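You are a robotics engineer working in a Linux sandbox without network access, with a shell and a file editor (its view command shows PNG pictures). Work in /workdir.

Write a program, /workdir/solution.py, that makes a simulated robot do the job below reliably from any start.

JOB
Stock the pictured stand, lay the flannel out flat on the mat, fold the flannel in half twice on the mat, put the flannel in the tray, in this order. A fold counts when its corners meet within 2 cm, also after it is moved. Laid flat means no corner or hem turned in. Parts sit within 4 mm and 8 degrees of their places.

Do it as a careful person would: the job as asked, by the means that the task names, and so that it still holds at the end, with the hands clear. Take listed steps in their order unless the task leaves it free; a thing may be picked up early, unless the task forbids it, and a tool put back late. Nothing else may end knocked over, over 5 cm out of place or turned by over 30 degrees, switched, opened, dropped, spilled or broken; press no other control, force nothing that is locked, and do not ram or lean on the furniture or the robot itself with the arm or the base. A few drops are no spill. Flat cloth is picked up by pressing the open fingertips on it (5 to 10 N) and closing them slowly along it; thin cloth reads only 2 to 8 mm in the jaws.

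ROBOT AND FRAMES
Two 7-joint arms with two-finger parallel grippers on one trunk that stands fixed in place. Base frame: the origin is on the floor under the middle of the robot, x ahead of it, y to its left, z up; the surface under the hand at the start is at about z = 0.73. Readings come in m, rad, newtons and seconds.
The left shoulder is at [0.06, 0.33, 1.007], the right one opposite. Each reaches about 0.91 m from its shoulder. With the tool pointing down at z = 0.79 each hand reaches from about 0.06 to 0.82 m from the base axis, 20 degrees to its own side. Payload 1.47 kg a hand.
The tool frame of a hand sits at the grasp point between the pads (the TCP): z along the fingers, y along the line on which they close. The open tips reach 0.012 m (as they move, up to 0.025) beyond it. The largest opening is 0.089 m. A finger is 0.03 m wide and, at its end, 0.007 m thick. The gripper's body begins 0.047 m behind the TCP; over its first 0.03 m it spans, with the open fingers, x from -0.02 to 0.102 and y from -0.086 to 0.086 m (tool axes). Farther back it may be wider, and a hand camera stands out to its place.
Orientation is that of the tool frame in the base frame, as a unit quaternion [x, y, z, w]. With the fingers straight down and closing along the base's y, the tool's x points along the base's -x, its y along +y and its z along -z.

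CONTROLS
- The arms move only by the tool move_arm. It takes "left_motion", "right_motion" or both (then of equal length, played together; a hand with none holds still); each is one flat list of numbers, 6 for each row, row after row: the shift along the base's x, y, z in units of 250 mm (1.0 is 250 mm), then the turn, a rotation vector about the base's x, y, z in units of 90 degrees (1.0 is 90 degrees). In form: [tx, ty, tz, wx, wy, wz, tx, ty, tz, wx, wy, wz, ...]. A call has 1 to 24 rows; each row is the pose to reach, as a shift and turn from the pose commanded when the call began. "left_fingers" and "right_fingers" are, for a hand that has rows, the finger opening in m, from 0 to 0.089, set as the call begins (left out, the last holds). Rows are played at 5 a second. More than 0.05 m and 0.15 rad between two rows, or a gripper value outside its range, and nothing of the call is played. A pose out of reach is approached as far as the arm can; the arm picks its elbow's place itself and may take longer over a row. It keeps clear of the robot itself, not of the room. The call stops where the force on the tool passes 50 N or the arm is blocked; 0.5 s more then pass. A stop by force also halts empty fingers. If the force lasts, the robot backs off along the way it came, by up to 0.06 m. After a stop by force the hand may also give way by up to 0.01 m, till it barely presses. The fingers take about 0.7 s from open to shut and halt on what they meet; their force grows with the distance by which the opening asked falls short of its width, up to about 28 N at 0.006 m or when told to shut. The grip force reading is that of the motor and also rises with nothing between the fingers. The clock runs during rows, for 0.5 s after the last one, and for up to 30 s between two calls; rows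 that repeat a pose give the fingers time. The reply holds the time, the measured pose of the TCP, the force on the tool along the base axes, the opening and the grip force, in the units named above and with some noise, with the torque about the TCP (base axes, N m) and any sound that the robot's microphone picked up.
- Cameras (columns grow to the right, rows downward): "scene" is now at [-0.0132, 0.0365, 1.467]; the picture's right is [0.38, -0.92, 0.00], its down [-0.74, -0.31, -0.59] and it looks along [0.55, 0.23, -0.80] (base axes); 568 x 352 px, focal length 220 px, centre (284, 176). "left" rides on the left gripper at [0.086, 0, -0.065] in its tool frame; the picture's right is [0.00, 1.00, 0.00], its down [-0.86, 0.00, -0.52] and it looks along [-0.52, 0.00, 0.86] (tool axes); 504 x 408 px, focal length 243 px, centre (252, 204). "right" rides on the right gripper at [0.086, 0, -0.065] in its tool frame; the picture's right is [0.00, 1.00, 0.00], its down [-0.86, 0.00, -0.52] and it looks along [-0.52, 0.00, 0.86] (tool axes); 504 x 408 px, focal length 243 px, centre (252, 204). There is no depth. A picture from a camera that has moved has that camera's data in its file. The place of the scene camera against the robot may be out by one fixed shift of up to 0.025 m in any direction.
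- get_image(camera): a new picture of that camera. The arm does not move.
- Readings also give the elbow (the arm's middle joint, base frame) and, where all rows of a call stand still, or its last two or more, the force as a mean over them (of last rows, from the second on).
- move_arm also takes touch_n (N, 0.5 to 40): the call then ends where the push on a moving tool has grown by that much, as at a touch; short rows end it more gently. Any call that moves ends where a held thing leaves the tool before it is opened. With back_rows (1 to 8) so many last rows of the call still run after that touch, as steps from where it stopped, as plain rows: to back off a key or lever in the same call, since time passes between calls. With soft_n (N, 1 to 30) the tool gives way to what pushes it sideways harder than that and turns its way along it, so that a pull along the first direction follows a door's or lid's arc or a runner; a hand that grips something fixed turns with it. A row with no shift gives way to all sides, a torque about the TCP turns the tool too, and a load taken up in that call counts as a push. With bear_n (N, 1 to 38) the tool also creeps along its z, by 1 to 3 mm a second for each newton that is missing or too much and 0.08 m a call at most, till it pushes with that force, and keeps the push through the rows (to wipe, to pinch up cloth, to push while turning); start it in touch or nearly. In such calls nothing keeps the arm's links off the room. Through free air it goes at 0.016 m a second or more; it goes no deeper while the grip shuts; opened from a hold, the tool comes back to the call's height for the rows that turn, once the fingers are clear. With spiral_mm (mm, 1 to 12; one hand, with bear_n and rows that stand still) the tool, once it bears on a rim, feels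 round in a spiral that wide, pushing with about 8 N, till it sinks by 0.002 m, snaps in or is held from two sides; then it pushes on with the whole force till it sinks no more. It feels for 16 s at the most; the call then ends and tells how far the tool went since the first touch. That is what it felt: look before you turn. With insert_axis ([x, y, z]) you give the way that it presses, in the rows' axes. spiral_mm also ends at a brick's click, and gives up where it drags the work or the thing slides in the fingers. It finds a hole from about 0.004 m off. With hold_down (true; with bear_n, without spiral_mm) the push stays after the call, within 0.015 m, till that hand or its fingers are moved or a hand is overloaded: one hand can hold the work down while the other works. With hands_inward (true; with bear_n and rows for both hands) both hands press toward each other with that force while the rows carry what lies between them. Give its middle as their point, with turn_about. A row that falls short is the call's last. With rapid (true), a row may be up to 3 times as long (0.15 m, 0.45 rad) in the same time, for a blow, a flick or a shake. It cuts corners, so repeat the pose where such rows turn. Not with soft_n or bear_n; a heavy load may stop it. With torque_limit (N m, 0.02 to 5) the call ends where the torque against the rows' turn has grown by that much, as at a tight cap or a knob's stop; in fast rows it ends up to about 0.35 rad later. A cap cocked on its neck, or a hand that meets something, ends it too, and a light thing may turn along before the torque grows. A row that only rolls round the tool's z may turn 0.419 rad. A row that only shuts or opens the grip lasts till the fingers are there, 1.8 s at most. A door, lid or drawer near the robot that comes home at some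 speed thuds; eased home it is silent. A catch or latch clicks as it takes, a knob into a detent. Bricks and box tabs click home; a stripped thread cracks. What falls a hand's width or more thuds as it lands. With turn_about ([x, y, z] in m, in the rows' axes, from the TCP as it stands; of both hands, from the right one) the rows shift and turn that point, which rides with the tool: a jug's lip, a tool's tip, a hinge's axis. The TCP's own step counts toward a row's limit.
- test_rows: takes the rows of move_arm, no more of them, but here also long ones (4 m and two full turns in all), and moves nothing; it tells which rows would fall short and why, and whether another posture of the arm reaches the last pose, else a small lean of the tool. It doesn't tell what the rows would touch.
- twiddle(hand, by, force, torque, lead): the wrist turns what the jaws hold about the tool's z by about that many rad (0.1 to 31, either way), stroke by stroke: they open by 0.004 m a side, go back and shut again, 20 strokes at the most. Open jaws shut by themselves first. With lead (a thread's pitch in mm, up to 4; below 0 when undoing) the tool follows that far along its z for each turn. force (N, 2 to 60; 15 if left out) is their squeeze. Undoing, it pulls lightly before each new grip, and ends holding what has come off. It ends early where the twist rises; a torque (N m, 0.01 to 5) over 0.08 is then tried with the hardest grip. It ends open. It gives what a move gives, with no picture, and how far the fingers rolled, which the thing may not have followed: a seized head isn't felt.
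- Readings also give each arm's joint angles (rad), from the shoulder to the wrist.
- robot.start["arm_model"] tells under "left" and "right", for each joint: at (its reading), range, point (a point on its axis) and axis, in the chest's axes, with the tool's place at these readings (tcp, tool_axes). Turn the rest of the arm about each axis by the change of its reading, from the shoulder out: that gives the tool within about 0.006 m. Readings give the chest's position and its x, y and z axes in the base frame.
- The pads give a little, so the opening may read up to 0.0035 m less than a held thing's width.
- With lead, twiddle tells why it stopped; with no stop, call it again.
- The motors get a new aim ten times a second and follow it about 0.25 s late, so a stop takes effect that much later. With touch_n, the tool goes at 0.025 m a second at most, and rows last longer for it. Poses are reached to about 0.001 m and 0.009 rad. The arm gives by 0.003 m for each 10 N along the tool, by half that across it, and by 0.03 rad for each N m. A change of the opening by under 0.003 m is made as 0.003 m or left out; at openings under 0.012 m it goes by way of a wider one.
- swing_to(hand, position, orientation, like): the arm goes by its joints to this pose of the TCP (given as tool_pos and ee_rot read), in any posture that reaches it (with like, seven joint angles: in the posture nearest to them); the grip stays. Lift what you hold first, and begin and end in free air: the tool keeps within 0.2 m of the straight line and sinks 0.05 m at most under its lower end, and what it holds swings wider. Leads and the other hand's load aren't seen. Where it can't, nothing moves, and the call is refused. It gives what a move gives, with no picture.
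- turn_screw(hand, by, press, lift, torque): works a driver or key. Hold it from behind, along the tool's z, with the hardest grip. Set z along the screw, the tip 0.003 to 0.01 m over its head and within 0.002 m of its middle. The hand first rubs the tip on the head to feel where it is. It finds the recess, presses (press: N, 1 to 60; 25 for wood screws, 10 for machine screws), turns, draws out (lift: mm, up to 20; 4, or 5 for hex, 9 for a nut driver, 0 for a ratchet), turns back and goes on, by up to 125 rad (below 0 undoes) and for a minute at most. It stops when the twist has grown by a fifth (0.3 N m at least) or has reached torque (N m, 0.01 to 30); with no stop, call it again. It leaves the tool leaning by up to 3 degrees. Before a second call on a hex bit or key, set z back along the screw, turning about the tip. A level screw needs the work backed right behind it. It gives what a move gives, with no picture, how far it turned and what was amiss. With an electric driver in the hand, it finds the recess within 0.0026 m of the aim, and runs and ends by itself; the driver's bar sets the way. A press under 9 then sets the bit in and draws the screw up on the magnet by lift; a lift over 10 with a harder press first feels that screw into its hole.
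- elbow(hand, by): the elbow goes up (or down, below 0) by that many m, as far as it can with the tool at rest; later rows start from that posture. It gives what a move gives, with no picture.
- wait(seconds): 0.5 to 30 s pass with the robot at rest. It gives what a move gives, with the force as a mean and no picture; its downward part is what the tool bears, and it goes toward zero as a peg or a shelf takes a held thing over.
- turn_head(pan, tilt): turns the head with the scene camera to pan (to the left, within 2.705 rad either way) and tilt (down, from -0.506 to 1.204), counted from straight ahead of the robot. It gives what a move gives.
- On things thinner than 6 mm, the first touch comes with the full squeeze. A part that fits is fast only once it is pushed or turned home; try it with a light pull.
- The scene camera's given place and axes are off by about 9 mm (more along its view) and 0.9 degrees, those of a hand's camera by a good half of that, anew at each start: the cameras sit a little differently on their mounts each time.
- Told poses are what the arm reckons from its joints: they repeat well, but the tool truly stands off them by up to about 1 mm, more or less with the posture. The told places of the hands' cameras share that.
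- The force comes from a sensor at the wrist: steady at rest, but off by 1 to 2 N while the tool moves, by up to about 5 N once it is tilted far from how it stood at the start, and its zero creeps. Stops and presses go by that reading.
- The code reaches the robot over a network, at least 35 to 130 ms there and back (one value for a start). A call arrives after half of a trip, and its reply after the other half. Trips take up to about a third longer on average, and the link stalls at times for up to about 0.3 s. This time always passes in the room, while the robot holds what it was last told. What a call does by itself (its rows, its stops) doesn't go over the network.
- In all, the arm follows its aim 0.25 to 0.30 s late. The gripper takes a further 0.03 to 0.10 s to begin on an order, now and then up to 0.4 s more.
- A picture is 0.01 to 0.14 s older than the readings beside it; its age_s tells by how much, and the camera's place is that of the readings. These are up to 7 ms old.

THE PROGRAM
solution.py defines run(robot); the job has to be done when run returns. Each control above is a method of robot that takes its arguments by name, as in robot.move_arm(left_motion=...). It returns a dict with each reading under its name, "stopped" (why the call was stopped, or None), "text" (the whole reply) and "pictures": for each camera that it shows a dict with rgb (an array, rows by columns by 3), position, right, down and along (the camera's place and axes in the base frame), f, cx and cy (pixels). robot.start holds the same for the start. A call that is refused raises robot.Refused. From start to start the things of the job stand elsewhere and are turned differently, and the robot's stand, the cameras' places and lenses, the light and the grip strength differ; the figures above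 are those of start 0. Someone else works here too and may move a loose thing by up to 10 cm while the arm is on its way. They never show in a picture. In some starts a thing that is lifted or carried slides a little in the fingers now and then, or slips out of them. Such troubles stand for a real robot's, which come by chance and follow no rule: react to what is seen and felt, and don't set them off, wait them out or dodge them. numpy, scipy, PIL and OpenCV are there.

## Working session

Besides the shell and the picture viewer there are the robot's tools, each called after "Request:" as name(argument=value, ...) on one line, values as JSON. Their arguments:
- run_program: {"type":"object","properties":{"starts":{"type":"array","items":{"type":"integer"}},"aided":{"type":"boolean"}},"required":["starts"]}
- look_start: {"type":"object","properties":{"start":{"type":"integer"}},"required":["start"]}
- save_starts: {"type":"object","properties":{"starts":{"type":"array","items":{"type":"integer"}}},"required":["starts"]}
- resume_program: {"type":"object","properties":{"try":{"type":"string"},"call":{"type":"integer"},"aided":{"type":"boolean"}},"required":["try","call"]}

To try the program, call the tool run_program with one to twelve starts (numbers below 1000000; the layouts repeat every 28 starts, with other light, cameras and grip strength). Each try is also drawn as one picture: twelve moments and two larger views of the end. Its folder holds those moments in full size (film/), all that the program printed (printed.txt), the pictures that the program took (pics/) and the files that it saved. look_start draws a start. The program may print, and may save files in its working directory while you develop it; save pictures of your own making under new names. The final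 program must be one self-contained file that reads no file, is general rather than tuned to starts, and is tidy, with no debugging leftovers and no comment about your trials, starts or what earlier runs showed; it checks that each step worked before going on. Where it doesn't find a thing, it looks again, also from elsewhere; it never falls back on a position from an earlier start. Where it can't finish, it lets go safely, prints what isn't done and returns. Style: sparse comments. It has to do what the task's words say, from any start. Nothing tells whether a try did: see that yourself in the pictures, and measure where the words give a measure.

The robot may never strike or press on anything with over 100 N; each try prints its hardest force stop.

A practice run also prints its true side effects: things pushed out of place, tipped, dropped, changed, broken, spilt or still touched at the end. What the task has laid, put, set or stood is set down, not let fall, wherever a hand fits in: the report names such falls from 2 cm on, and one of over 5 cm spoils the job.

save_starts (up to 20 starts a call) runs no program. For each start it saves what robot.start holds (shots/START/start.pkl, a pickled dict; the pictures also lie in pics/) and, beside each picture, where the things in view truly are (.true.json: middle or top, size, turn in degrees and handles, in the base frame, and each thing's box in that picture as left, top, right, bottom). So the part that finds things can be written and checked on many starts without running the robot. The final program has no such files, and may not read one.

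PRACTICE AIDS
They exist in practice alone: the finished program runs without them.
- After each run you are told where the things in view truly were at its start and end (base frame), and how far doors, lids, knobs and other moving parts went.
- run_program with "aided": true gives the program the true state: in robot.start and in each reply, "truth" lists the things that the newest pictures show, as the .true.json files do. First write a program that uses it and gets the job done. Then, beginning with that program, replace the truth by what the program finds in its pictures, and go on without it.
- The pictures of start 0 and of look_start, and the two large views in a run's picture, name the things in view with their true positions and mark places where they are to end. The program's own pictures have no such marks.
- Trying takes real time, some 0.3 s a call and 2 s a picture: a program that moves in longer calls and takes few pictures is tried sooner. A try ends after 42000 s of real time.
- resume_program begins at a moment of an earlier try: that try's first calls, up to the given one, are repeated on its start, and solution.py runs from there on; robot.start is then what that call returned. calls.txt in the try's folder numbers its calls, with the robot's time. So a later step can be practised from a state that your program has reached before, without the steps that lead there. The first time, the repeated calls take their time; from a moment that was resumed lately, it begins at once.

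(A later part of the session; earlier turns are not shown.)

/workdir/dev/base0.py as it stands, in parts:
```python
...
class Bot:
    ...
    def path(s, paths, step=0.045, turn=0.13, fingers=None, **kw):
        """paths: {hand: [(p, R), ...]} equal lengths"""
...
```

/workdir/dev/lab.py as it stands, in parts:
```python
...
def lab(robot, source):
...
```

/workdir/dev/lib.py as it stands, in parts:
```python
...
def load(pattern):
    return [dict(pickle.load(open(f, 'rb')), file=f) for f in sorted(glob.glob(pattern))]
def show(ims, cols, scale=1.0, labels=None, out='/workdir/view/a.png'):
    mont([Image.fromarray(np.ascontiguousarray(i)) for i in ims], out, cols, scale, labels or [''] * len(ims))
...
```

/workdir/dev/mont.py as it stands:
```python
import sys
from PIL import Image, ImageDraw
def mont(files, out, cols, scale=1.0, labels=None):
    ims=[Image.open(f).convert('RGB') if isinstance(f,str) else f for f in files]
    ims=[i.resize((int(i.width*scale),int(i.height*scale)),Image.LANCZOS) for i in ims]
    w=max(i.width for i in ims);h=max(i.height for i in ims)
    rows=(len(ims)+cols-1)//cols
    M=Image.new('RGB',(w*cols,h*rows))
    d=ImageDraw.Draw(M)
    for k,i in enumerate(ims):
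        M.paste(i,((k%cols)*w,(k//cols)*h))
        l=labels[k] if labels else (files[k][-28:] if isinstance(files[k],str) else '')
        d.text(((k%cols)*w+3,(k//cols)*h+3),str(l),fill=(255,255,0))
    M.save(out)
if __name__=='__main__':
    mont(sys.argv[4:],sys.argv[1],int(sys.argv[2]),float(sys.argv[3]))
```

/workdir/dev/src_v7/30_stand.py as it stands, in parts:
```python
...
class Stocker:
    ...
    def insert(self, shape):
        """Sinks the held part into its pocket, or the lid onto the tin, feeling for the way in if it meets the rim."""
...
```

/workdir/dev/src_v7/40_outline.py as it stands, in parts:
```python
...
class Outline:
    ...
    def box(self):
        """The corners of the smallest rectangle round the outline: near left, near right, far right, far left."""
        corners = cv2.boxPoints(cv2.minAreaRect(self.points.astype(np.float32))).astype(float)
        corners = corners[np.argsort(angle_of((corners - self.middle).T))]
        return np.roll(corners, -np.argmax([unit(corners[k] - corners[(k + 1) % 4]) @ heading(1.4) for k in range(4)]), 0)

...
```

```bash
cd /workdir; cat dev/repinch.py; python3 dev/repinch.py 045 048 050 053 2>&1 | head -90; cat dev/exp_c5.py; cat dev/devtools.py
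```

```text
"""per packet re-pinch: layer lengths from the right mark before, gaps, hang, after"""
import sys,re,glob,numpy as np
def own(l): return np.array([[int(x) for x in c.split(',')] for c in re.search(r'own ((-?\d+,-?\d+,-?\d+ ?){4})',l).group(1).split()])
for run in sys.argv[1:]:
  for d in sorted(glob.glob('/workdir/runs/%s_*'%run)):
    try: L=open(d+'/log.txt').read().split('\n')
    except: continue
    last=None;n=0;order=None
    for i,l in enumerate(L):
        if l.startswith('outline'): last=l
        if l.startswith('STEP fold the flannel once'): n=0
        if l.startswith('high') and 'ALL' in l and n==0: order=np.argsort(-own(l)[:,0])
        if l.startswith('plan') and last and 'ALL' in last and 'array' in l[l.index('run_up'):]:
            m=[np.array(eval(x))*1000 for x in re.findall(r'\(array\((\[[^]]*\])\), np',l)]
            if len(m)<2 or np.linalg.norm(m[0]-m[1])>230: continue
            n+=1
            along=(m[0]-m[1])/np.linalg.norm(m[0]-m[1]); inw=np.array([along[1],-along[0]])
            c=own(last); o=order if order is not None else range(4)
            out='%s #%d A%s len %s y %s z %s'%(d[-12:],n,re.search(r'ALL (\d+)',last).group(1),np.round((c[o,:2]-m[1])@inw).astype(int),np.round((c[o,:2]-m[1])@along).astype(int),c[o,2])
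            for k in L[i+1:i+12]:
                if k.startswith('  shut'): out+=' shut'+k[6:].replace('0.00','').replace('0.0','')
                if k.startswith('pinch'): out+=k[k.rindex('['):].replace('0.00','').replace('0.0','')
                if k.startswith('high'): h=own(k)[o,2]; out+=' hang %s'%(h.min()-h)
                if k.startswith('down'):
                    e=own(k)[o]; out+=' -> %s dx %s dy %s z %s'%(re.search(r'(ALL \d+|PAIRS \d+ \d+)?  ?own',k).group(1),e[:,0]-e[:,0].max(),e[:,1]-e[:,1].min(),e[:,2]); break
                if k.startswith('STEP'): break
            print(out)
045_start287 #1 A18 len [170 173 169 159] y [ 7  5 11  3] z [15 11  1  1] shut [84, 96][4, 64] hang [-8 -2  0 -2] -> ALL 12 dx [-3  0 -3 -5] dy [1 0 4 2] z [17 14  6  5]
045_start294 #1 A21 len [166 174 169 154] y [5 5 8 0] z [10  3  1  1] shut [109, 83][47, 57] hang [-18   0  -1  -2] -> ALL 13 dx [-11   0  -2 -11] dy [1 2 2 0] z [14  8  6  5]
045_start298 #1 A20 len [165 173 168 155] y [10  7 12  2] z [17  3  2  1] shut [96, 76][48, 6] hang [-15  -5   0   0] -> ALL 17 dx [-10  -2   0  -2] dy [4 0 5 6] z [20  8  7  5]
045_start301 #1 A18 len [168 170 169 153] y [7 8 7 3] z [6 4 3 1] shut [43, 6][43, 6] hang [-4 -2  0 -4] -> ALL 10 dx [-2  0 -1 -4] dy [4 5 0 9] z [10  8  7  5]
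048_start318 #1 A29 len [154 175 171 155] y [19  9 19  5] z [19  2  1  1] shut [44, 48][4, 44] hang [-30   0  -2  -2] -> ALL 33 dx [-28   0  -2  -6] dy [5 0 4 1] z [24  8  6  5]
048_start320 #1 A19 len [168 170 167 160] y [13 13 24  6] z [15 11  1  1] shut [65, 87][43, 59] hang [-11   0  -1   0] -> ALL 17 dx [-8  0 -2 -2] dy [ 2  9 14  0] z [18 17  7  5]
048_start324 #1 A22 len [159 169 167 158] y [16  4  6  2] z [18  2  1  1] shut [101, 84][48, 63] hang [-23  -1   0  -3] -> ALL 24 dx [-18   0   0  -6] dy [6 0 0 0] z [22  8  7  5]
048_start325 #1 A31 len [175 173 167 145] y [13 27  7 12] z [ 4  3 10  1] shut [81, 36][69, 36] hang [  0  -1 -18 -15] -> ALL 27 dx [  0  -1 -16 -21] dy [ 8 22  0 10] z [ 9  8 13  5]
048_start330 #1 A82 len [169 168 167  90] y [ 9 13  8 31] z [3 2 1 1] shut [45, 55][45, 53] hang [-6  0  0 -7] -> ALL 14 dx [-2  0 -2 -9] dy [ 8 10  2  0] z [8 7 7 5]
048_start331 #1 A12 len [169 168 167 159] y [ 7 12  8  6] z [8 4 4 1] shut [89, 67][4, 67] hang [-13  -2   0  -4] -> ALL 8 dx [-3 -2  0 -5] dy [1 6 0 2] z [13  9  7  5]
050_start364 #1 A74 len [167 179 174 106] y [ 3 20 11 32] z [1 1 1 1] shut [72, 79][36, 4] hang [-18   0  -2 -30] -> ALL 60 dx [-14   0  -6 -60] dy [ 1 15  0 19] z [3 1 1 1]
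050_start364 #2 A62 len [169 183 178 121] y [10 24  9 25] z [3 1 1 1] shut [65, 61][32, 32] hang [-20  -2   0 -26] -> ALL 37 dx [-13   0  -3 -34] dy [ 6 20  0 19] z [12 11  2 11]
050_start364 #3 A37 len [168 180 178 147] y [16 31 10 27] z [11  9  1 11] shut [43, 122][43, 36] hang [-24  -1   0 -14] -> ALL 31 dx [-18   0  -2 -30] dy [ 0 18  4  9] z [ 8  7 10  4]
050_start368 #1 A66 len [161 173 169 107] y [ 0  8 10 14] z [1 1 1 1] shut [41, 65][36, 48] hang [  0  -5   0 -23] -> ALL 58 dx [ -5  -3   0 -55] dy [ 0 15 17  0] z [1 3 2 1]
050_start368 #2 A59 len [163 167 169 112] y [-3 12 15  1] z [1 3 2 1] shut [44, 71][36, 41] hang [ -1  -7   0 -25] -> ALL 51 dx [ -4  -3   0 -49] dy [ 0 21 19  4] z [1 5 1 1]
050_start368 #3 A52 len [166 166 169 119] y [ 2 22 20  4] z [1 5 1 1] shut [32, 65][27, 41] hang [  0  -6   0 -30] -> ALL 62 dx [ -1  -5   0 -32] dy [19 55 38  0] z [2 8 3 1]
050_start369 #1 A18 len [165 162 164 147] y [-3 -4  2 -1] z [4 1 2 1] shut [36, 99][36, 83] hang [-13   0  -4  -4] -> ALL 14 dx [ -8   0  -1 -10] dy [0 0 6 9] z [6 3 4 1]
050_start369 #2 A14 len [167 174 174 164] y [ 1  1  7 10] z [6 3 4 1] shut [39, 133][36, 127] hang [-46   0 -19 -28] -> ALL 66 dx [-48   0 -18 -38] dy [ 0 46 39  8] z [6 5 6 5]
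050_start370 #1 A39 len [148 177 175 146] y [14  9 18 -8] z [18  5  1  1] shut [95, 44][48, 44] hang [-30   0   0 -22] -> ALL 48 dx [-28   0   0 -36] dy [29 27 31  0] z [17  6  3  1]
050_start370 #2 A48 len [153 181 180 143] y [ 18  15  20 -11] z [17  6  3  1] shut [109, 44][44, 41] hang [-31  -2   0 -21] -> ALL 44 dx [-30   0  -1 -36] dy [29 25 27  0] z [18  6  3  1]
050_start370 #3 A45 len [156 186 185 150] y [24 20 22 -6] z [18  6  3  1] shut [105, 44][41, 48]
050_start371 #1 A85 len [169 184 181 103] y [ 3 22 16 50] z [1 2 1 1] shut [77, 27][41, 27] hang [-43  -3   0 -48] -> PAIRS 6 24 dx [-35  -4   0 -57] dy [ 0 84 89  7] z [1 2 1 6]
050_start374 #1 A36 len [141 176 170 162] y [ 1  3 13 -3] z [4 4 2 1] shut [92, 44][51, 41] hang [-37   0  -3   0] -> ALL 31 dx [-31   0  -4  -3] dy [ 0  5 11  4] z [4 6 4 1]
050_start374 #2 A31 len [138 170 166 166] y [-4 -2  5 -2] z [4 6 4 1] shut [68, 122][37, 122] hang [-63 -33 -35   0] -> ALL 57 dx [-45 -18 -21   0] dy [ 2  0  6 37] z [4 4 2 5]
050_start374 #3 A56 len [133 159 157 180] y [-3 -6 -1 28] z [4 3 2 5] shut [41, 129][37, 119] hang [-62 -31 -32   0] -> ALL 51 dx [-48 -23 -25   0] dy [ 5  0  3 23] z [5 3 2 5]
050_start383 #1 A69 len [187 181 170 118] y [29 20  4 32] z [3 6 1 1] shut [, 36][, 36]
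050_start383 #2 A68 len [184 179 168 117] y [25 16  0 30] z [3 5 1 1] shut [79, 24][48, 24] hang [  0   0 -51 -81] -> PAIRS 20 56 dx [ -1   0 -37 -87] dy [80 61  0 26] z [1 7 1 1]
050_start384 #1 A18 len [161 171 166 153] y [4 2 7 2] z [5 2 1 1] shut [44, 76][4, 61] hang [-19   0   0  -1] -> ALL 16 dx [-15   0   0  -5] dy [0 4 6 8] z [5 4 2 1]
050_start384 #2 A15 len [153 168 167 164] y [-3 -1  1  3] z [6 4 2 1] shut [44, 12][44, 12] hang [-53   0  -3 -31] -> PAIRS 14 22 dx [-41   0   0 -31] dy [ 9 73 92  0] z [ 8 18  6  5]
050_start391 #1 A54 len [170 190 147 185] y [12 28 -4 35] z [5 2 3 1] shut [24, 44][24, 36] hang [-23  -1 -27   0] -> ALL 55 dx [-23   0 -47  -1] dy [13 23  0 31] z [5 3 2 1]
050_start391 #2 A55 len [162 183 140 181] y [  5  18 -11  25] z [5 3 3 1] shut [88, 44][48, 44] hang [-25  -2 -39   0] -> ALL 58 dx [-20   0 -45  -2] dy [22 35  0 39] z [5 4 2 1]
050_start391 #3 A57 len [169 187 144 185] y [ 10  24 -13  27] z [6 4 3 1] shut [76, 48][36, 44] hang [-19   0 -39   0] -> ALL 62 dx [-17   0 -48  -3] dy [29 39  0 41] z [6 3 3 1]
053_start364 #1 A30 len [172 170 172 146] y [ 6  9  3 -8] z [3 3 1 3] shut [36, 65][36, 47] hang [-14 -12  -9   0] -> ALL 13 dx [ 0 -5 -6 -1] dy [10  9  0 12] z [10  9  7  5]

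_run = run
CAP = {'t': 1e9}
class Capped(Spy):
    def __getattr__(s, name):
        if s.last['t'] > CAP['t']: raise Trouble('time cap')
        return Spy.__getattr__(s, name)
_survey = Bench.survey
def _told(bench):
    _survey(bench)
    print(errors(bench), '\nwall', bench.wall - bench[MAT].p[1], bench.rig.mount)
Bench.survey = _told
_stock = Stocker.run
def _stocked(self):
    try:
        _stock(self); print('STOCKED t=%.0f' % self.rig.now['t'])
    finally:
        CAP['t'] = self.rig.now['t'] + 740
Stocker.run = _stocked

def true_state():
    t = TRUTH.get('flannel'); c = np.array(t['own_corners'])
    worst = 1000 * max(norm(a - b) for a in c for b in c)
    pairs = sorted(1000 * norm(c[i] - c[j]) for i in range(4) for j in range(i))[:2]
    return t, c, worst, pairs
LINE = []
def dbg(*a):
    print(*a)
    if a[0] == 'pinch': LINE.append('g' + ','.join('%.1f' % (1000 * g) for g in a[3]))
    elif str(a[0]).startswith('choose'): LINE.append(a[0][7:10])
    elif str(a[0]).startswith('curl'): LINE.append(a[0].replace(' ', '') + a[1].replace(' ', ''))
    elif a[0] == 'STEP':
        t, c, worst, pairs = true_state(); tray = TRUTH.get('tray', {})
        builtins.print(a[1][:4] + a[1][-4:], ' '.join(LINE), 'o%.2f' % t['lies_open'], 'A%.0f' % worst if worst < 90 else 'P%.0f,%.0f' % tuple(pairs) if pairs[1] < 60 else '',
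                       'z' + ','.join('%d' % round(1000 * (z - .73)) for z in c[:, 2]), '>%d' % a[3], a[4], flush=True)
        print('  tray', tray.get('centre'), tray.get('yaw'))
        LINE.clear()
def either(name, true):
    own = getattr(Folder, name)
    static = name == 'is_loose_packet'
    def check(self, outline):
        mine = own(outline) if static else own(self, outline)
        real = bool(true(self, outline))
        print('verdict', name, mine, real)
        if mine != real: LINE.append('%s:own%d' % (name[3:7], mine))
        return mine or real
    setattr(Folder, name, check)
def true_flat(self, outline):
    t, c, worst, pairs = true_state()
    k = np.argmin(norm(c[:, :2] - outline.corners[2]))
    return max(outline.unevenness(), outline.bluntness()) < 0.011 and c[k, 2] - .73 <= .008 and outline.shear() < .009 and self.bench[MAT].inset(outline.corners).min() > -0.012
either('is_flat', true_flat)
either('is_strip', lambda s, o: true_state()[3][1] <= 26 and true_state()[2] > 300 and o.is_folded(SIDE / 2, SIDE, 0.01))
either('is_packet', lambda s, o: true_state()[2] <= 22)
either('is_stowed', lambda s, o: true_state()[2] <= 20 and s.in_tray(o))
_look = Folder.look
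def _more(self, height=0.42, top=HEM.top):
    outline = _look(self, height, top)
    if TRUTH.get('flannel') and true_state()[2] < 50:
        t0, hand, corner = self.rig.now['t'], "left" if self.place[1] > 0.03 else "right", outline.box[2]
        def extra_view(*a): self.bench.view_of(hand, corner, *a)
        for a in ((0.13, -0.8, 1.0), (0.15, -PI / 2, 0.0), (0.13, -PI, 0.6), (0.12, -4.6, 0.8)):
            extra_view(*a)
        self.bench.park(hand)
        CAP['t'] += self.rig.now['t'] - t0
        print('EXTRA %.0f' % (self.rig.now['t'] - t0))
    return outline
Folder.look = _more
_fold = Folder.run
def _twice(self):
    _fold(self)
    builtins.print('DONE')
    Clearer.run = lambda self: None
    _fold(self)
Folder.run = _twice
def run(robot):
    spy = Capped(robot)
    _run(spy)
    builtins.print('end t=%.0f' % spy.last['t'])
# ---- development only
import builtins, os, pickle, time
np.set_printoptions(precision=4, suppress=True, linewidth=200)
START = int(os.getcwd().split('start')[-1].split('_')[0]) if 'start' in os.getcwd() else 0
_log = open('log.txt', 'w') if 'runs' in os.getcwd() else None
def print(*a):
    builtins.print(*a, file=_log, flush=True)
TRUTH = {}
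class Spy:
    """Logs calls and saves pictures."""
    STD = ('tool_pos', 'ee_rot', 'wrist_force', 'moment', 'finger_gap', 'finger_force', 'joint angles', 'elbow:', 'mean force', 'joints allow', 'chest', 'head pan', 'stops so far')
    def __init__(s, robot):
        s.r = robot; s.start = robot.start; s.Refused = robot.Refused; s.n = 0; s.last = robot.start; s.calls = open('trace.txt', 'w')
        TRUTH.update({t['name']: t for t in robot.start.get('truth', [])})
    def __getattr__(s, name):
        def call(**k):
            import sys
            f = sys._getframe(1); chain = []
            while f and len(chain) < 6:
                if f.f_code.co_name not in ('play', 'move', 'go', 'stay', 'look', '<module>', '<dictcomp>', '<listcomp>'): chain.append(f.f_code.co_name)
                if f.f_code.co_name == 'run': break
                f = f.f_back
            r = getattr(s.r, name)(**k); s.n += 1
            TRUTH.update({t['name']: t for t in r.get('truth', [])})
            extra = [l for l in r['text'].split('\n') if not l.startswith('t:') and not any(x in l[:32] for x in s.STD) and l != 'taken']
            if name == 'get_image':
                p = r['pictures'][k['camera']]
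                pickle.dump({**p, 'truth': {t['name']: t for t in r.get('truth', [])}, 'state': {a: b for a, b in s.last.items() if a not in ('pictures', 'truth', 'text')}, 'by': chain}, open('p%03d_%s_%s.pkl' % (s.n, k['camera'], chain[0]), 'wb'))
                line = k['camera']
            elif 't' in r:
                s.last = r
                line = 't=%.1f ' % r['t'] + str({a: b for a, b in k.items() if 'motion' not in a})
                for h in HANDS:
                    if h + '_motion' in k or k.get('hand') == h:
                        line += ' | %s %s F%s g%s/%s J%s' % (h[0], r[h + '_tool_pos'], r.get(h + '_mean force', r[h + '_wrist_force']), r[h + '_finger_gap'], r[h + '_finger_force'], np.round(r[h + '_joint angles'], 1).tolist())
            else: line = ''
            s.calls.write('%d %s %s %s %s\n' % (s.n, '<'.join(chain[:3]), name, line, extra or '')); s.calls.flush()
            if name != 'test_rows' and any(('out of reach' in l or 'passed its limit' in l or 'blocked' in l) for l in extra): print('!!', s.n, chain[:2], str(extra)[:200])
            return r
        return call

NAMES = {'stand': 'polishing stand', 'tin': 'wax tin', 'lid': 'wax tin lid', 'block': 'buffing block', 'rouge': 'rouge bar', 'board': 'polishing board'}
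def against_truth(t):
    T = TRUTH.get(NAMES.get(t.shape.name, t.shape.name))
    if not T: return ''
    return '[%s t%.1f/%d%s]' % (((t.p - T.get('centre', T.get('top'))) * 1000).round(1), np.degrees(t.tilt), T.get('tilt', 0),
                                '' if t.shape.form == 'disc' else ' y%.1f' % wrap(np.degrees(t.yaw) - T['yaw'], 0, 90))
def errors(bench):
    return '\n'.join('%s %.2f %s' % (s.name, t.score, against_truth(t)) for s, t in bench.things.items())
def cloth_truth():
    t = TRUTH.get('flannel')
    if not t: return ''
    c = np.array(t['own_corners']); worst = 1000 * max(norm(a - b) for a in c for b in c)
    pairs = sorted(1000 * norm(c[i] - c[j]) for i in range(4) for j in range(i))[:2]
    return 'open %s top %s %s own %s' % (t['lies_open'], t['top_z'], 'ALL %.0f' % worst if worst < 90 else 'PAIRS %.0f %.0f' % tuple(pairs) if pairs[1] < 60 else '', ' '.join('%d,%d,%d' % tuple(np.round((np.array(c) - [0, 0, .73]) * 1000)) for c in t['own_corners']))
dbg = print
def dbg_look(folder, tag, hands=None):
    if not TRUTH: return
    def call():
        for h in (hands or sorted(folder.holding) or HANDS): folder.rig.look(h)
    call.__code__ = call.__code__.replace(co_name='dbg' + tag)
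    call()
    print(tag, cloth_truth(), [folder.rig.pose(h).point([0, 0, .0255]) for h in sorted(folder.holding)], [folder.rig.gap(h) for h in sorted(folder.holding)])
def corner_truth(p):
    t = TRUTH.get('flannel')
    if not t: return ''
    c = np.array(t['own_corners']); k = np.argmin(norm(c[:, :2] - p))
    return 'c%d%s' % (k, np.round((c[k] - vec(p, TABLE)) * 1000).astype(int).tolist())
```

```bash
cd /workdir; for r in 053 054 055 056 057; do echo == $r; grep -E '^(high|down|outline|pinch|shut|end|hang)' runs/${r}_*/log.txt | cut -c1-260; done; cat dev/lab_m7.py; cat dev/lab.py
```

```text
== 053
shut    t536 r [495.7 146.4  13.4] F3.9 Mx-0.07 g5.0 top 0.829 PAIRS 4 10 own 615,145,1 392,134,1 383,139,1 612,148,1
high open 0.07 top 0.963 ALL 28 own 636,52,71 613,42,83 621,47,67 624,54,68 [array([0.6179, 0.2324, 0.919 ]), array([0.6183, 0.091 , 0.9126])] [0.0036, 0.0043]
down open 0.23 top 0.791 ALL 31 own 479,50,3 450,40,2 478,46,1 477,52,3 [array([0.3589, 0.2324, 0.7402]), array([0.3667, 0.091 , 0.7402])] [0.004, 0.0043]
outline 0.269 uneven 244.8 [0.1804 0.1749] open 0.27 top 0.75 ALL 30 own 480,49,3 452,39,3 479,46,1 478,52,3 fill 0.957 True
shut open 0.24 top 0.756 ALL 31 own 477,49,4 448,39,3 475,46,1 475,52,3 [] []
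pinch True ['left', 'right'] [0.0036, 0.0047]
high open 0.07 top 0.941 ALL 34 own 620,-212,56 590,-206,42 605,-223,51 606,-214,54 [array([ 0.6147, -0.065 ,  0.9207]), array([ 0.6079, -0.2111,  0.9188])] [0.0036, 0.0047]
down open 0.22 top 0.767 ALL 13 own 512,-215,10 511,-213,5 506,-225,7 507,-216,9 [array([ 0.3861, -0.0547,  0.7454]), array([ 0.3795, -0.2006,  0.7463])] [0.0036, 0.0047]
outline 0.255 uneven 249.4 [0.1758 0.1695] open 0.26 top 0.754 ALL 13 own 512,-214,10 511,-213,6 507,-225,7 508,-215,9 fill 0.962 True
== 054
end open 0.35 top 0.804 PAIRS 5 10 own 617,128,1 379,125,1 369,128,1 616,133,1 [array([0.4959, 0.2681, 0.7884])] [0.0036]
shut open 0.35 top 0.804 PAIRS 5 9 own 613,124,1 386,112,2 377,114,1 613,129,1 [array([0.4958, 0.268 , 0.7883])] [0.0036]
pinch True ['right'] [0.0047]
high open 0.07 top 0.96 ALL 18 own 686,46,69 668,46,73 674,46,62 677,53,63 [array([0.6789, 0.2306, 0.9191]), array([0.6782, 0.0912, 0.9121])] [0.0036, 0.0043]
down open 0.24 top 0.792 ALL 23 own 547,52,4 531,47,1 549,51,1 551,58,2 [array([0.4194, 0.2321, 0.7505]), array([0.4315, 0.0926, 0.7495])] [0.0036, 0.0043]
outline 0.264 uneven 246.6 [0.173  0.1743] open 0.27 top 0.751 ALL 23 own 547,52,4 531,47,1 549,51,1 551,58,2 fill 0.982 True
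== 055
pinch True ['right'] [0.0043]
high open 0.06 top 0.946 ALL 17 own 658,57,52 641,56,56 649,56,49 652,63,48 [array([0.653 , 0.2312, 0.9201]), array([0.6528, 0.0915, 0.8965])] [0.0036, 0.0043]
down open 0.22 top 0.792 ALL 20 own 538,58,4 519,54,1 533,57,3 537,63,3 [array([0.3977, 0.2303, 0.7428]), array([0.4214, 0.094 , 0.7425])] [0.0036, 0.0043]
outline 0.266 uneven 245.8 [0.1713 0.1806] open 0.27 top 0.753 ALL 19 own 476,40,3 471,42,1 486,43,3 489,49,3 fill 0.966 True
== 056
pinch True ['right'] [0.0043]
high    t537 r [674.   91.4 167.8] F0.0 Mx0.00 g4.3 top 0.941 ALL 27 own 684,63,48 662,61,55 666,70,34 670,79,37
== 057
end open 0.39 top 0.782 PAIRS 15 20 own 629,125,1 367,123,1 354,138,1 631,140,1 [array([0.4959, 0.2684, 0.7661])] [0.0036]
shut open 0.38 top 0.782 PAIRS 15 21 own 627,122,1 377,113,1 361,126,1 629,137,1 [array([0.4958, 0.2683, 0.7662])] [0.0036]
pinch True ['right'] [0.004]
high open 0.07 top 0.934 ALL 22 own 629,81,28 611,77,34 613,89,17 616,94,21 [array([0.6182, 0.2318, 0.9183]), array([0.617 , 0.0911, 0.8887])] [0.0036, 0.004]
down open 0.23 top 0.775 ALL 33 own 519,76,1 497,67,4 521,85,1 522,88,2 [array([0.3608, 0.2311, 0.7423]), array([0.387 , 0.0927, 0.7402])] [0.004, 0.004]

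def run(robot):
    rig, bench = lab(robot, '050_start364'); f = Folder(bench)
    bench.lowest = TABLE + 0.13
    C = f.tips('left')[:2]; D = vec(.4953, .1093); yaw = rig.aim['left'].yaw
    a = unit(D - C)
    pair = {'left': Pinch.across('left', C - a * .01, a, left_of(a), CREASE, 0)._replace(yaw=yaw), 'right': Pinch.across('right', D, -a, left_of(a), LAYERS, 0)._replace(yaw=-4.71)}
    f.holding = {'left': pair['left']}
    print(f.take_layers(pair['left'], pair['right']))
    spot = f.spot(PI, SIDE / 2, SIDE / 2, 0.11); print(spot)
    f.carry({hand: stops[:2] for hand, stops in f.moving(pair, spot).items()}, spot.way, 0.022, rest=1)
    f.lay_down(spot); snap(rig, 'laid', ['right'])

import re, glob
RUN = int(os.path.basename(os.getcwd())[:3])
def lab(robot, source):
    rig = Rig(Spy(robot)); bench = Bench(rig)
    t = open('/workdir/runs/%s/log.txt' % source).read()
    for h, x in zip(HANDS, re.findall(r"array\((\[[^]]*\])\)", t[t.index('wall'):].split('\n')[0])): rig.mount[h] = np.array(eval(x))
    T = {}
    for f in sorted(glob.glob('/workdir/runs/%s/p*.pkl' % source)): T.update(pickle.load(open(f, 'rb'))['truth'])
    def th(shape, t, dy=0): return Thing(shape, np.array(t.get('centre', t.get('top')), float), turned(np.radians(t['yaw'] + dy)))
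    bench.note(th(MAT, T['mat'], 90)); bench.note(th(TRAY, T['tray'])); bench.note(th(LEAFLET, T['leaflet'], 90))
    bench.note(th(BOARD, T['polishing board'], 90)); bench.note(th(STAND, T['polishing stand']))
    bench.wall = bench[MAT].p[1] + 0.6
    print('wall', 0.6, rig.mount)
    return rig, bench
def corners(): return np.array(TRUTH['flannel']['own_corners'])
def snap(rig, tag, hands=HANDS):
    def call():
        for h in hands: rig.look(h)
    call.__code__ = call.__code__.replace(co_name='dbg' + tag)
    call()
    out = []
    for h in hands:
        q = rig.pose(h); tips = q.point([0, 0, tip_reach(rig.gap(h))])
        out.append('%s %s F%.1f Mx%.2f g%.1f' % (h[0], np.round((tips - TABLE * UP) * 1000, 1), rig.force(h)[2], q.rot.inv().apply(rig.now[h + '_moment'])[0], rig.gap(h) * 1000))
    print('%-7s' % tag, 't%.0f' % rig.now['t'], ' | '.join(out), cloth_truth()[10:])
def shift(rig, v, hands=HANDS, **o):
    return rig.move({h: [rig.aim[h].moved(np.asarray(v, float))] for h in hands}, **o)
```

View /workdir/view/a.png

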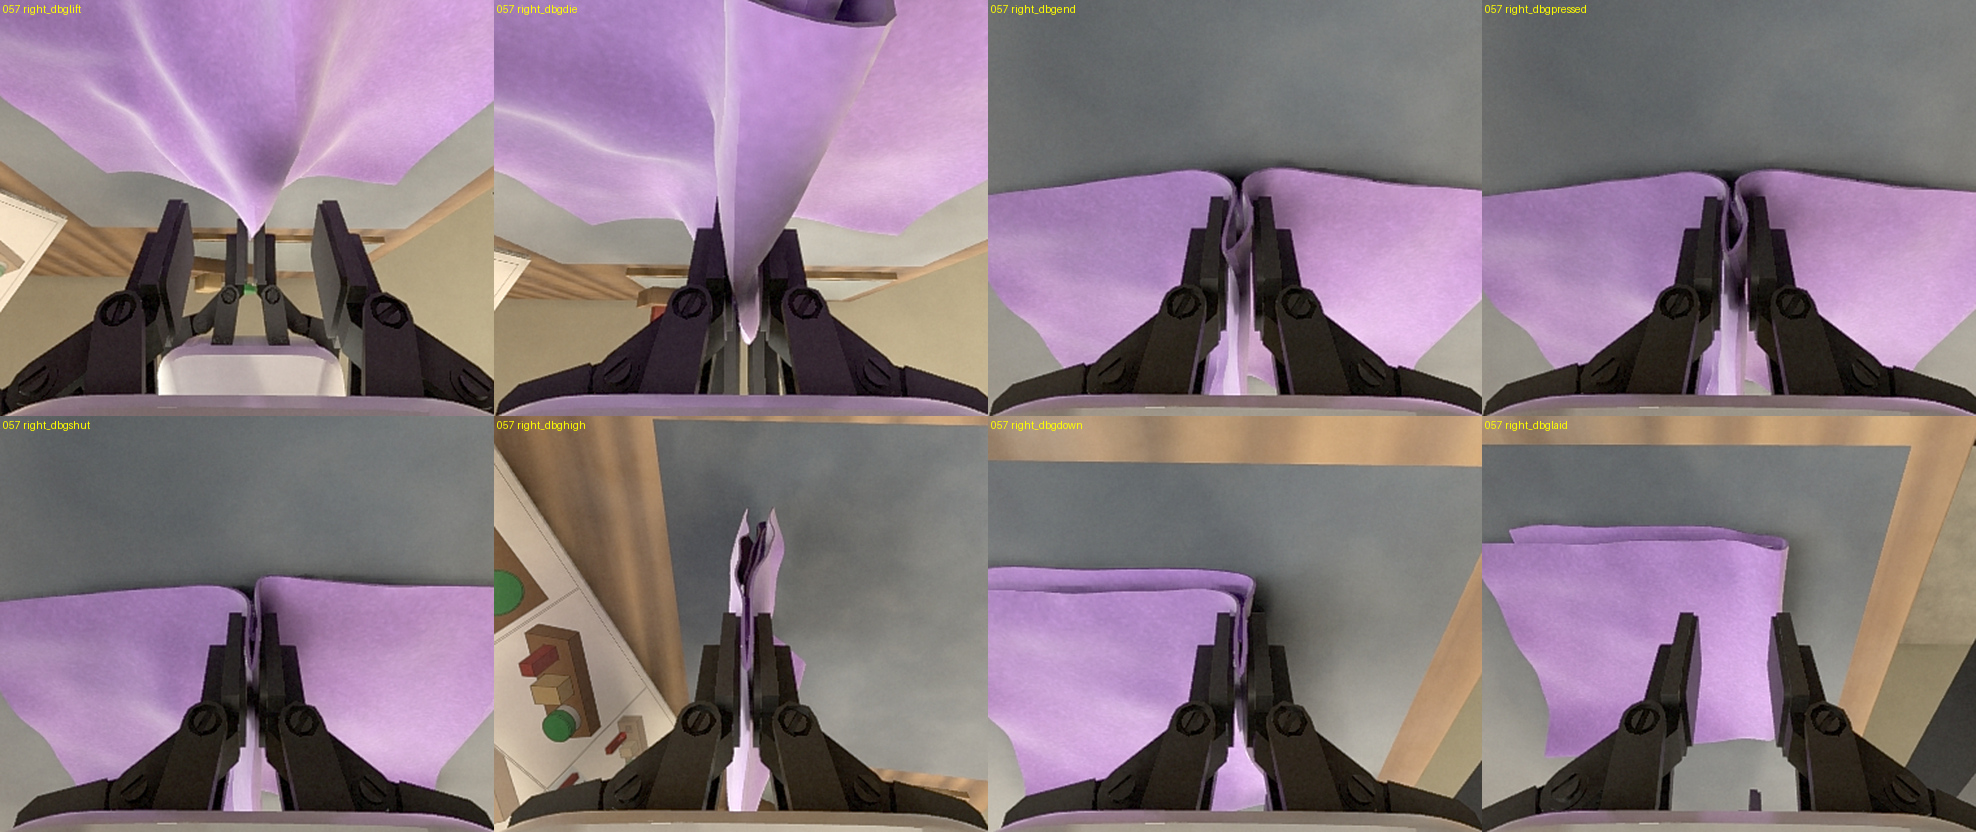

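```bash
cd /workdir; cat dev/labpics.py; ls runs/050_start369/*.pkl | tail -42 | xargs -n1 basename | tr '\n' ' '; echo; ls runs/050_start384/*.pkl | tail -50 | xargs -n1 basename | tr '\n' ' '
```

```text
"""labpics.py run pattern cols [crop x0 y0 x1 y1] [scale]"""
import sys; sys.path.insert(0,'/workdir/dev')
from lib import *
ims=[];lab=[]
box=list(map(int,sys.argv[4:8])) or [0,0,504,408]
for r in sys.argv[1].split(','):
  for p in load(glob.glob('runs/'+r+'*')[0]+'/'+sys.argv[2]):
    im=p['rgb'][box[1]:box[3],box[0]:box[2]].astype(np.float32)/255
    ims.append((np.clip(im*1.2,0,1)**0.7*255).astype(np.uint8)); lab.append(p['file'][5:8]+' '+p['file'].split('/')[-1][5:-4])
show(ims,int(sys.argv[3]),float(sys.argv[8]) if len(sys.argv)>8 else 1,lab)
p443_right_view_of.pkl p449_left_take_both.pkl p450_right_take_both.pkl p458_left_dbgshut.pkl p459_right_dbgshut.pkl p463_left_stow.pkl p464_right_stow.pkl p465_left_dbghigh.pkl p466_right_dbghigh.pkl p469_left_dbgdown.pkl p470_right_dbgdown.pkl p481_right_view_of.pkl p488_right_take_tip.pkl p496_right_dbgshut.pkl p502_left_take_tip.pkl p512_left_dbgshut.pkl p517_left_dbghang.pkl p518_right_dbghang.pkl p532_left_view_of.pkl p535_left_view_of.pkl p538_left_take_tip.pkl p546_left_dbgshut.pkl p560_left_view_of.pkl p563_left_take_tip.pkl p571_left_dbgshut.pkl p585_left_view_of.pkl p591_right_take_tip.pkl p599_right_dbgshut.pkl p603_left_take_tip.pkl p613_left_dbgshut.pkl p618_left_dbghang.pkl p619_right_dbghang.pkl p629_left_view_of.pkl p634_right_take_tip.pkl p642_right_dbgshut.pkl p646_left_take_tip.pkl p654_left_dbgshut.pkl p659_left_dbghang.pkl p660_right_dbghang.pkl p669_left_view_of.pkl p672_left_view_of.pkl p678_right_take_tip.pkl 
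p394_left_view_of.pkl p397_left_view_of.pkl p400_left_view_of.pkl p406_right_view_of.pkl p412_left_take_both.pkl p413_right_take_both.pkl p421_left_dbgshut.pkl p422_right_dbgshut.pkl p426_left_stow.pkl p427_right_stow.pkl p428_left_dbghigh.pkl p429_right_dbghigh.pkl p432_left_dbgdown.pkl p433_right_dbgdown.pkl p441_right_view_of.pkl p444_right_take_tip.pkl p452_right_dbgshut.pkl p457_left_take_tip.pkl p460_left_take_tip.pkl p470_left_dbgshut.pkl p475_left_dbghang.pkl p476_right_dbghang.pkl p485_left_view_of.pkl p489_left_take_tip.pkl p497_left_dbgshut.pkl p502_right_take_tip.pkl p510_right_dbgshut.pkl p515_left_dbghang.pkl p516_right_dbghang.pkl p526_left_view_of.pkl p529_left_view_of.pkl p532_left_view_of.pkl p535_left_take_tip.pkl p543_left_dbgshut.pkl p555_left_view_of.pkl p558_left_view_of.pkl p567_right_take_tip.pkl p575_right_dbgshut.pkl p579_left_take_tip.pkl p587_left_dbgshut.pkl p592_left_dbghang.pkl p593_right_dbghang.pkl p603_left_view_of.pkl p606_left_view_of.pkl p611_right_take_tip.pkl p619_right_dbgshut.pkl p623_left_take_tip.pkl p631_left_dbgshut.pkl p636_left_dbghang.pkl p637_right_dbghang.pkl 
```

```bash
cd /workdir; ls runs/050_start369/*.pkl | xargs -n1 basename | grep -E 'right_(dbgshut|dbghigh|dbgdown|take_both|stow)' | tr '\n' ' '; echo;  ls runs/050_start384/*.pkl | xargs -n1 basename | grep -E 'right_(dbgshut|dbghigh|dbgdown|take_both|stow)' | tr '\n' ' '; echo; cat dev/lib.py | head -50
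cat > dev/pick.py <<'E'
"""pick.py cols scale x0 y0 x1 y1 run:num,num ..."""
import sys; sys.path.insert(0,'/workdir/dev')
from lib import *
cols,scale=int(sys.argv[1]),float(sys.argv[2]); box=list(map(int,sys.argv[3:7])); ims=[];lab=[]
for a in sys.argv[7:]:
    r,ns=a.split(':')
    for n in ns.split(','):
        for p in load(glob.glob('/workdir/runs/'+r+'*')[0]+'/p%03d_*.pkl'%int(n)):
            im=p['rgb'][box[1]:box[3],box[0]:box[2]].astype(np.float32)/255
            ims.append((np.clip(im*1.2,0,1)**0.7*255).astype(np.uint8)); lab.append(r[-3:]+' '+p['file'].split('/')[-1][1:-4])
show(ims,cols,scale,lab)
E
```

```text
p224_right_dbgshut.pkl p281_right_dbgshut.pkl p309_right_take_both.pkl p318_right_dbgshut.pkl p322_right_dbghigh.pkl p326_right_dbgdown.pkl p343_right_take_both.pkl p361_right_dbgshut.pkl p365_right_dbghigh.pkl p369_right_dbgdown.pkl p400_right_take_both.pkl p409_right_dbgshut.pkl p413_right_dbghigh.pkl p417_right_dbgdown.pkl p450_right_take_both.pkl p459_right_dbgshut.pkl p464_right_stow.pkl p466_right_dbghigh.pkl p470_right_dbgdown.pkl p496_right_dbgshut.pkl p599_right_dbgshut.pkl p642_right_dbgshut.pkl 
p188_right_dbgshut.pkl p247_right_dbgshut.pkl p273_right_take_both.pkl p282_right_dbgshut.pkl p286_right_dbghigh.pkl p290_right_dbgdown.pkl p306_right_take_both.pkl p324_right_dbgshut.pkl p328_right_dbghigh.pkl p332_right_dbgdown.pkl p363_right_take_both.pkl p372_right_dbgshut.pkl p376_right_dbghigh.pkl p380_right_dbgdown.pkl p413_right_take_both.pkl p422_right_dbgshut.pkl p427_right_stow.pkl p429_right_dbghigh.pkl p433_right_dbgdown.pkl p452_right_dbgshut.pkl p510_right_dbgshut.pkl p575_right_dbgshut.pkl p619_right_dbgshut.pkl 
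"""Loads src/*.py into this namespace for offline work."""
import glob, pickle, sys, time
for _f in sorted(glob.glob('/workdir/src/*.py')):
    exec(compile(open(_f).read(), _f, 'exec'))
np.set_printoptions(precision=4, suppress=True, linewidth=200)
from PIL import Image
sys.path.insert(0, '/workdir/dev')
from mont import mont
def load(pattern):
    return [dict(pickle.load(open(f, 'rb')), file=f) for f in sorted(glob.glob(pattern))]
def show(ims, cols, scale=1.0, labels=None, out='/workdir/view/a.png'):
    mont([Image.fromarray(np.ascontiguousarray(i)) for i in ims], out, cols, scale, labels or [''] * len(ims))
NAMES = {'stand': 'polishing stand', 'tin': 'wax tin', 'lid': 'wax tin lid', 'block': 'buffing block', 'rouge': 'rouge bar', 'board': 'polishing board'}
def overlay(view, things, half=60, zoom=3, centre=None, ):
    c = view.project(things[0].p if centre is None else centre).round()
    im = cv2.resize(cv2.getRectSubPix(view.rgb, (2 * half + 1, 2 * half + 1), tuple(c)), None, fx=zoom, fy=zoom, interpolation=cv2.INTER_CUBIC)
    for t in things:
        for q in t.edges_in(view)[1]:
            q = (q - c + half + .5) * zoom - .5
            cv2.circle(im, (int(round(q[0] * 8)), int(round(q[1] * 8))), 8, (0, 255, 255), -1, cv2.LINE_AA, 3)
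    return im
def tilt_deg(t): return np.degrees(np.arccos(np.clip(t.axis[2], -1, 1)))
def yaw_deg(t): return np.degrees(angle_of(t.rot.apply([1, 0, 0])))
def layout(s):
    import json
    T = {}
    for f in glob.glob('/workdir/shots/%d/**/*.true.json' % (s % 28), recursive=True):
        t = json.load(open(f)); t = t if isinstance(t, list) else t.get('things', t)
        T.update({x['name']: x for x in t})
    return T
def against_truth(t): return ""
import re
def mount_of(run):
    t = open(run + '/log.txt').read()
    return [np.array(eval(x)) for x in re.findall(r"array\((\[[^]]*\])\)", t[t.index('wall'):].split('\n')[0])]
def views_of(run, pattern):
    m = mount_of(run); out = []
    for p in load(run + '/' + pattern):
        h = 'right' if '_right_' in p['file'] else 'left'
        v = View(p, m[h == 'right'], p['state'][h + '_finger_gap']); v.truth = p['truth']; v.state = p['state']; v.file = p['file']
        v.pose = Pose.of(p['state'][h + '_tool_pos'], Rot.from_quat(p['state'][h + '_ee_rot']), 0); out.append(v)
    return out
def true_thing(shape, truth):
    t = truth[NAMES[shape.name]]
    return Thing(shape, t['centre'], turned(np.radians(t['yaw']))), t['tilt']
def cloth_truth(): return ''
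def corner_truth(p): return ''
def dbg(*a): pass
def dbg_look(*a): pass
```

```bash
cd /workdir; python3 dev/pick.py 6 1.4 140 60 370 400 050_start369:400,409,413,450,459,466 050_start384:363,372,376,413,422,429
```

```text
(no output)
```

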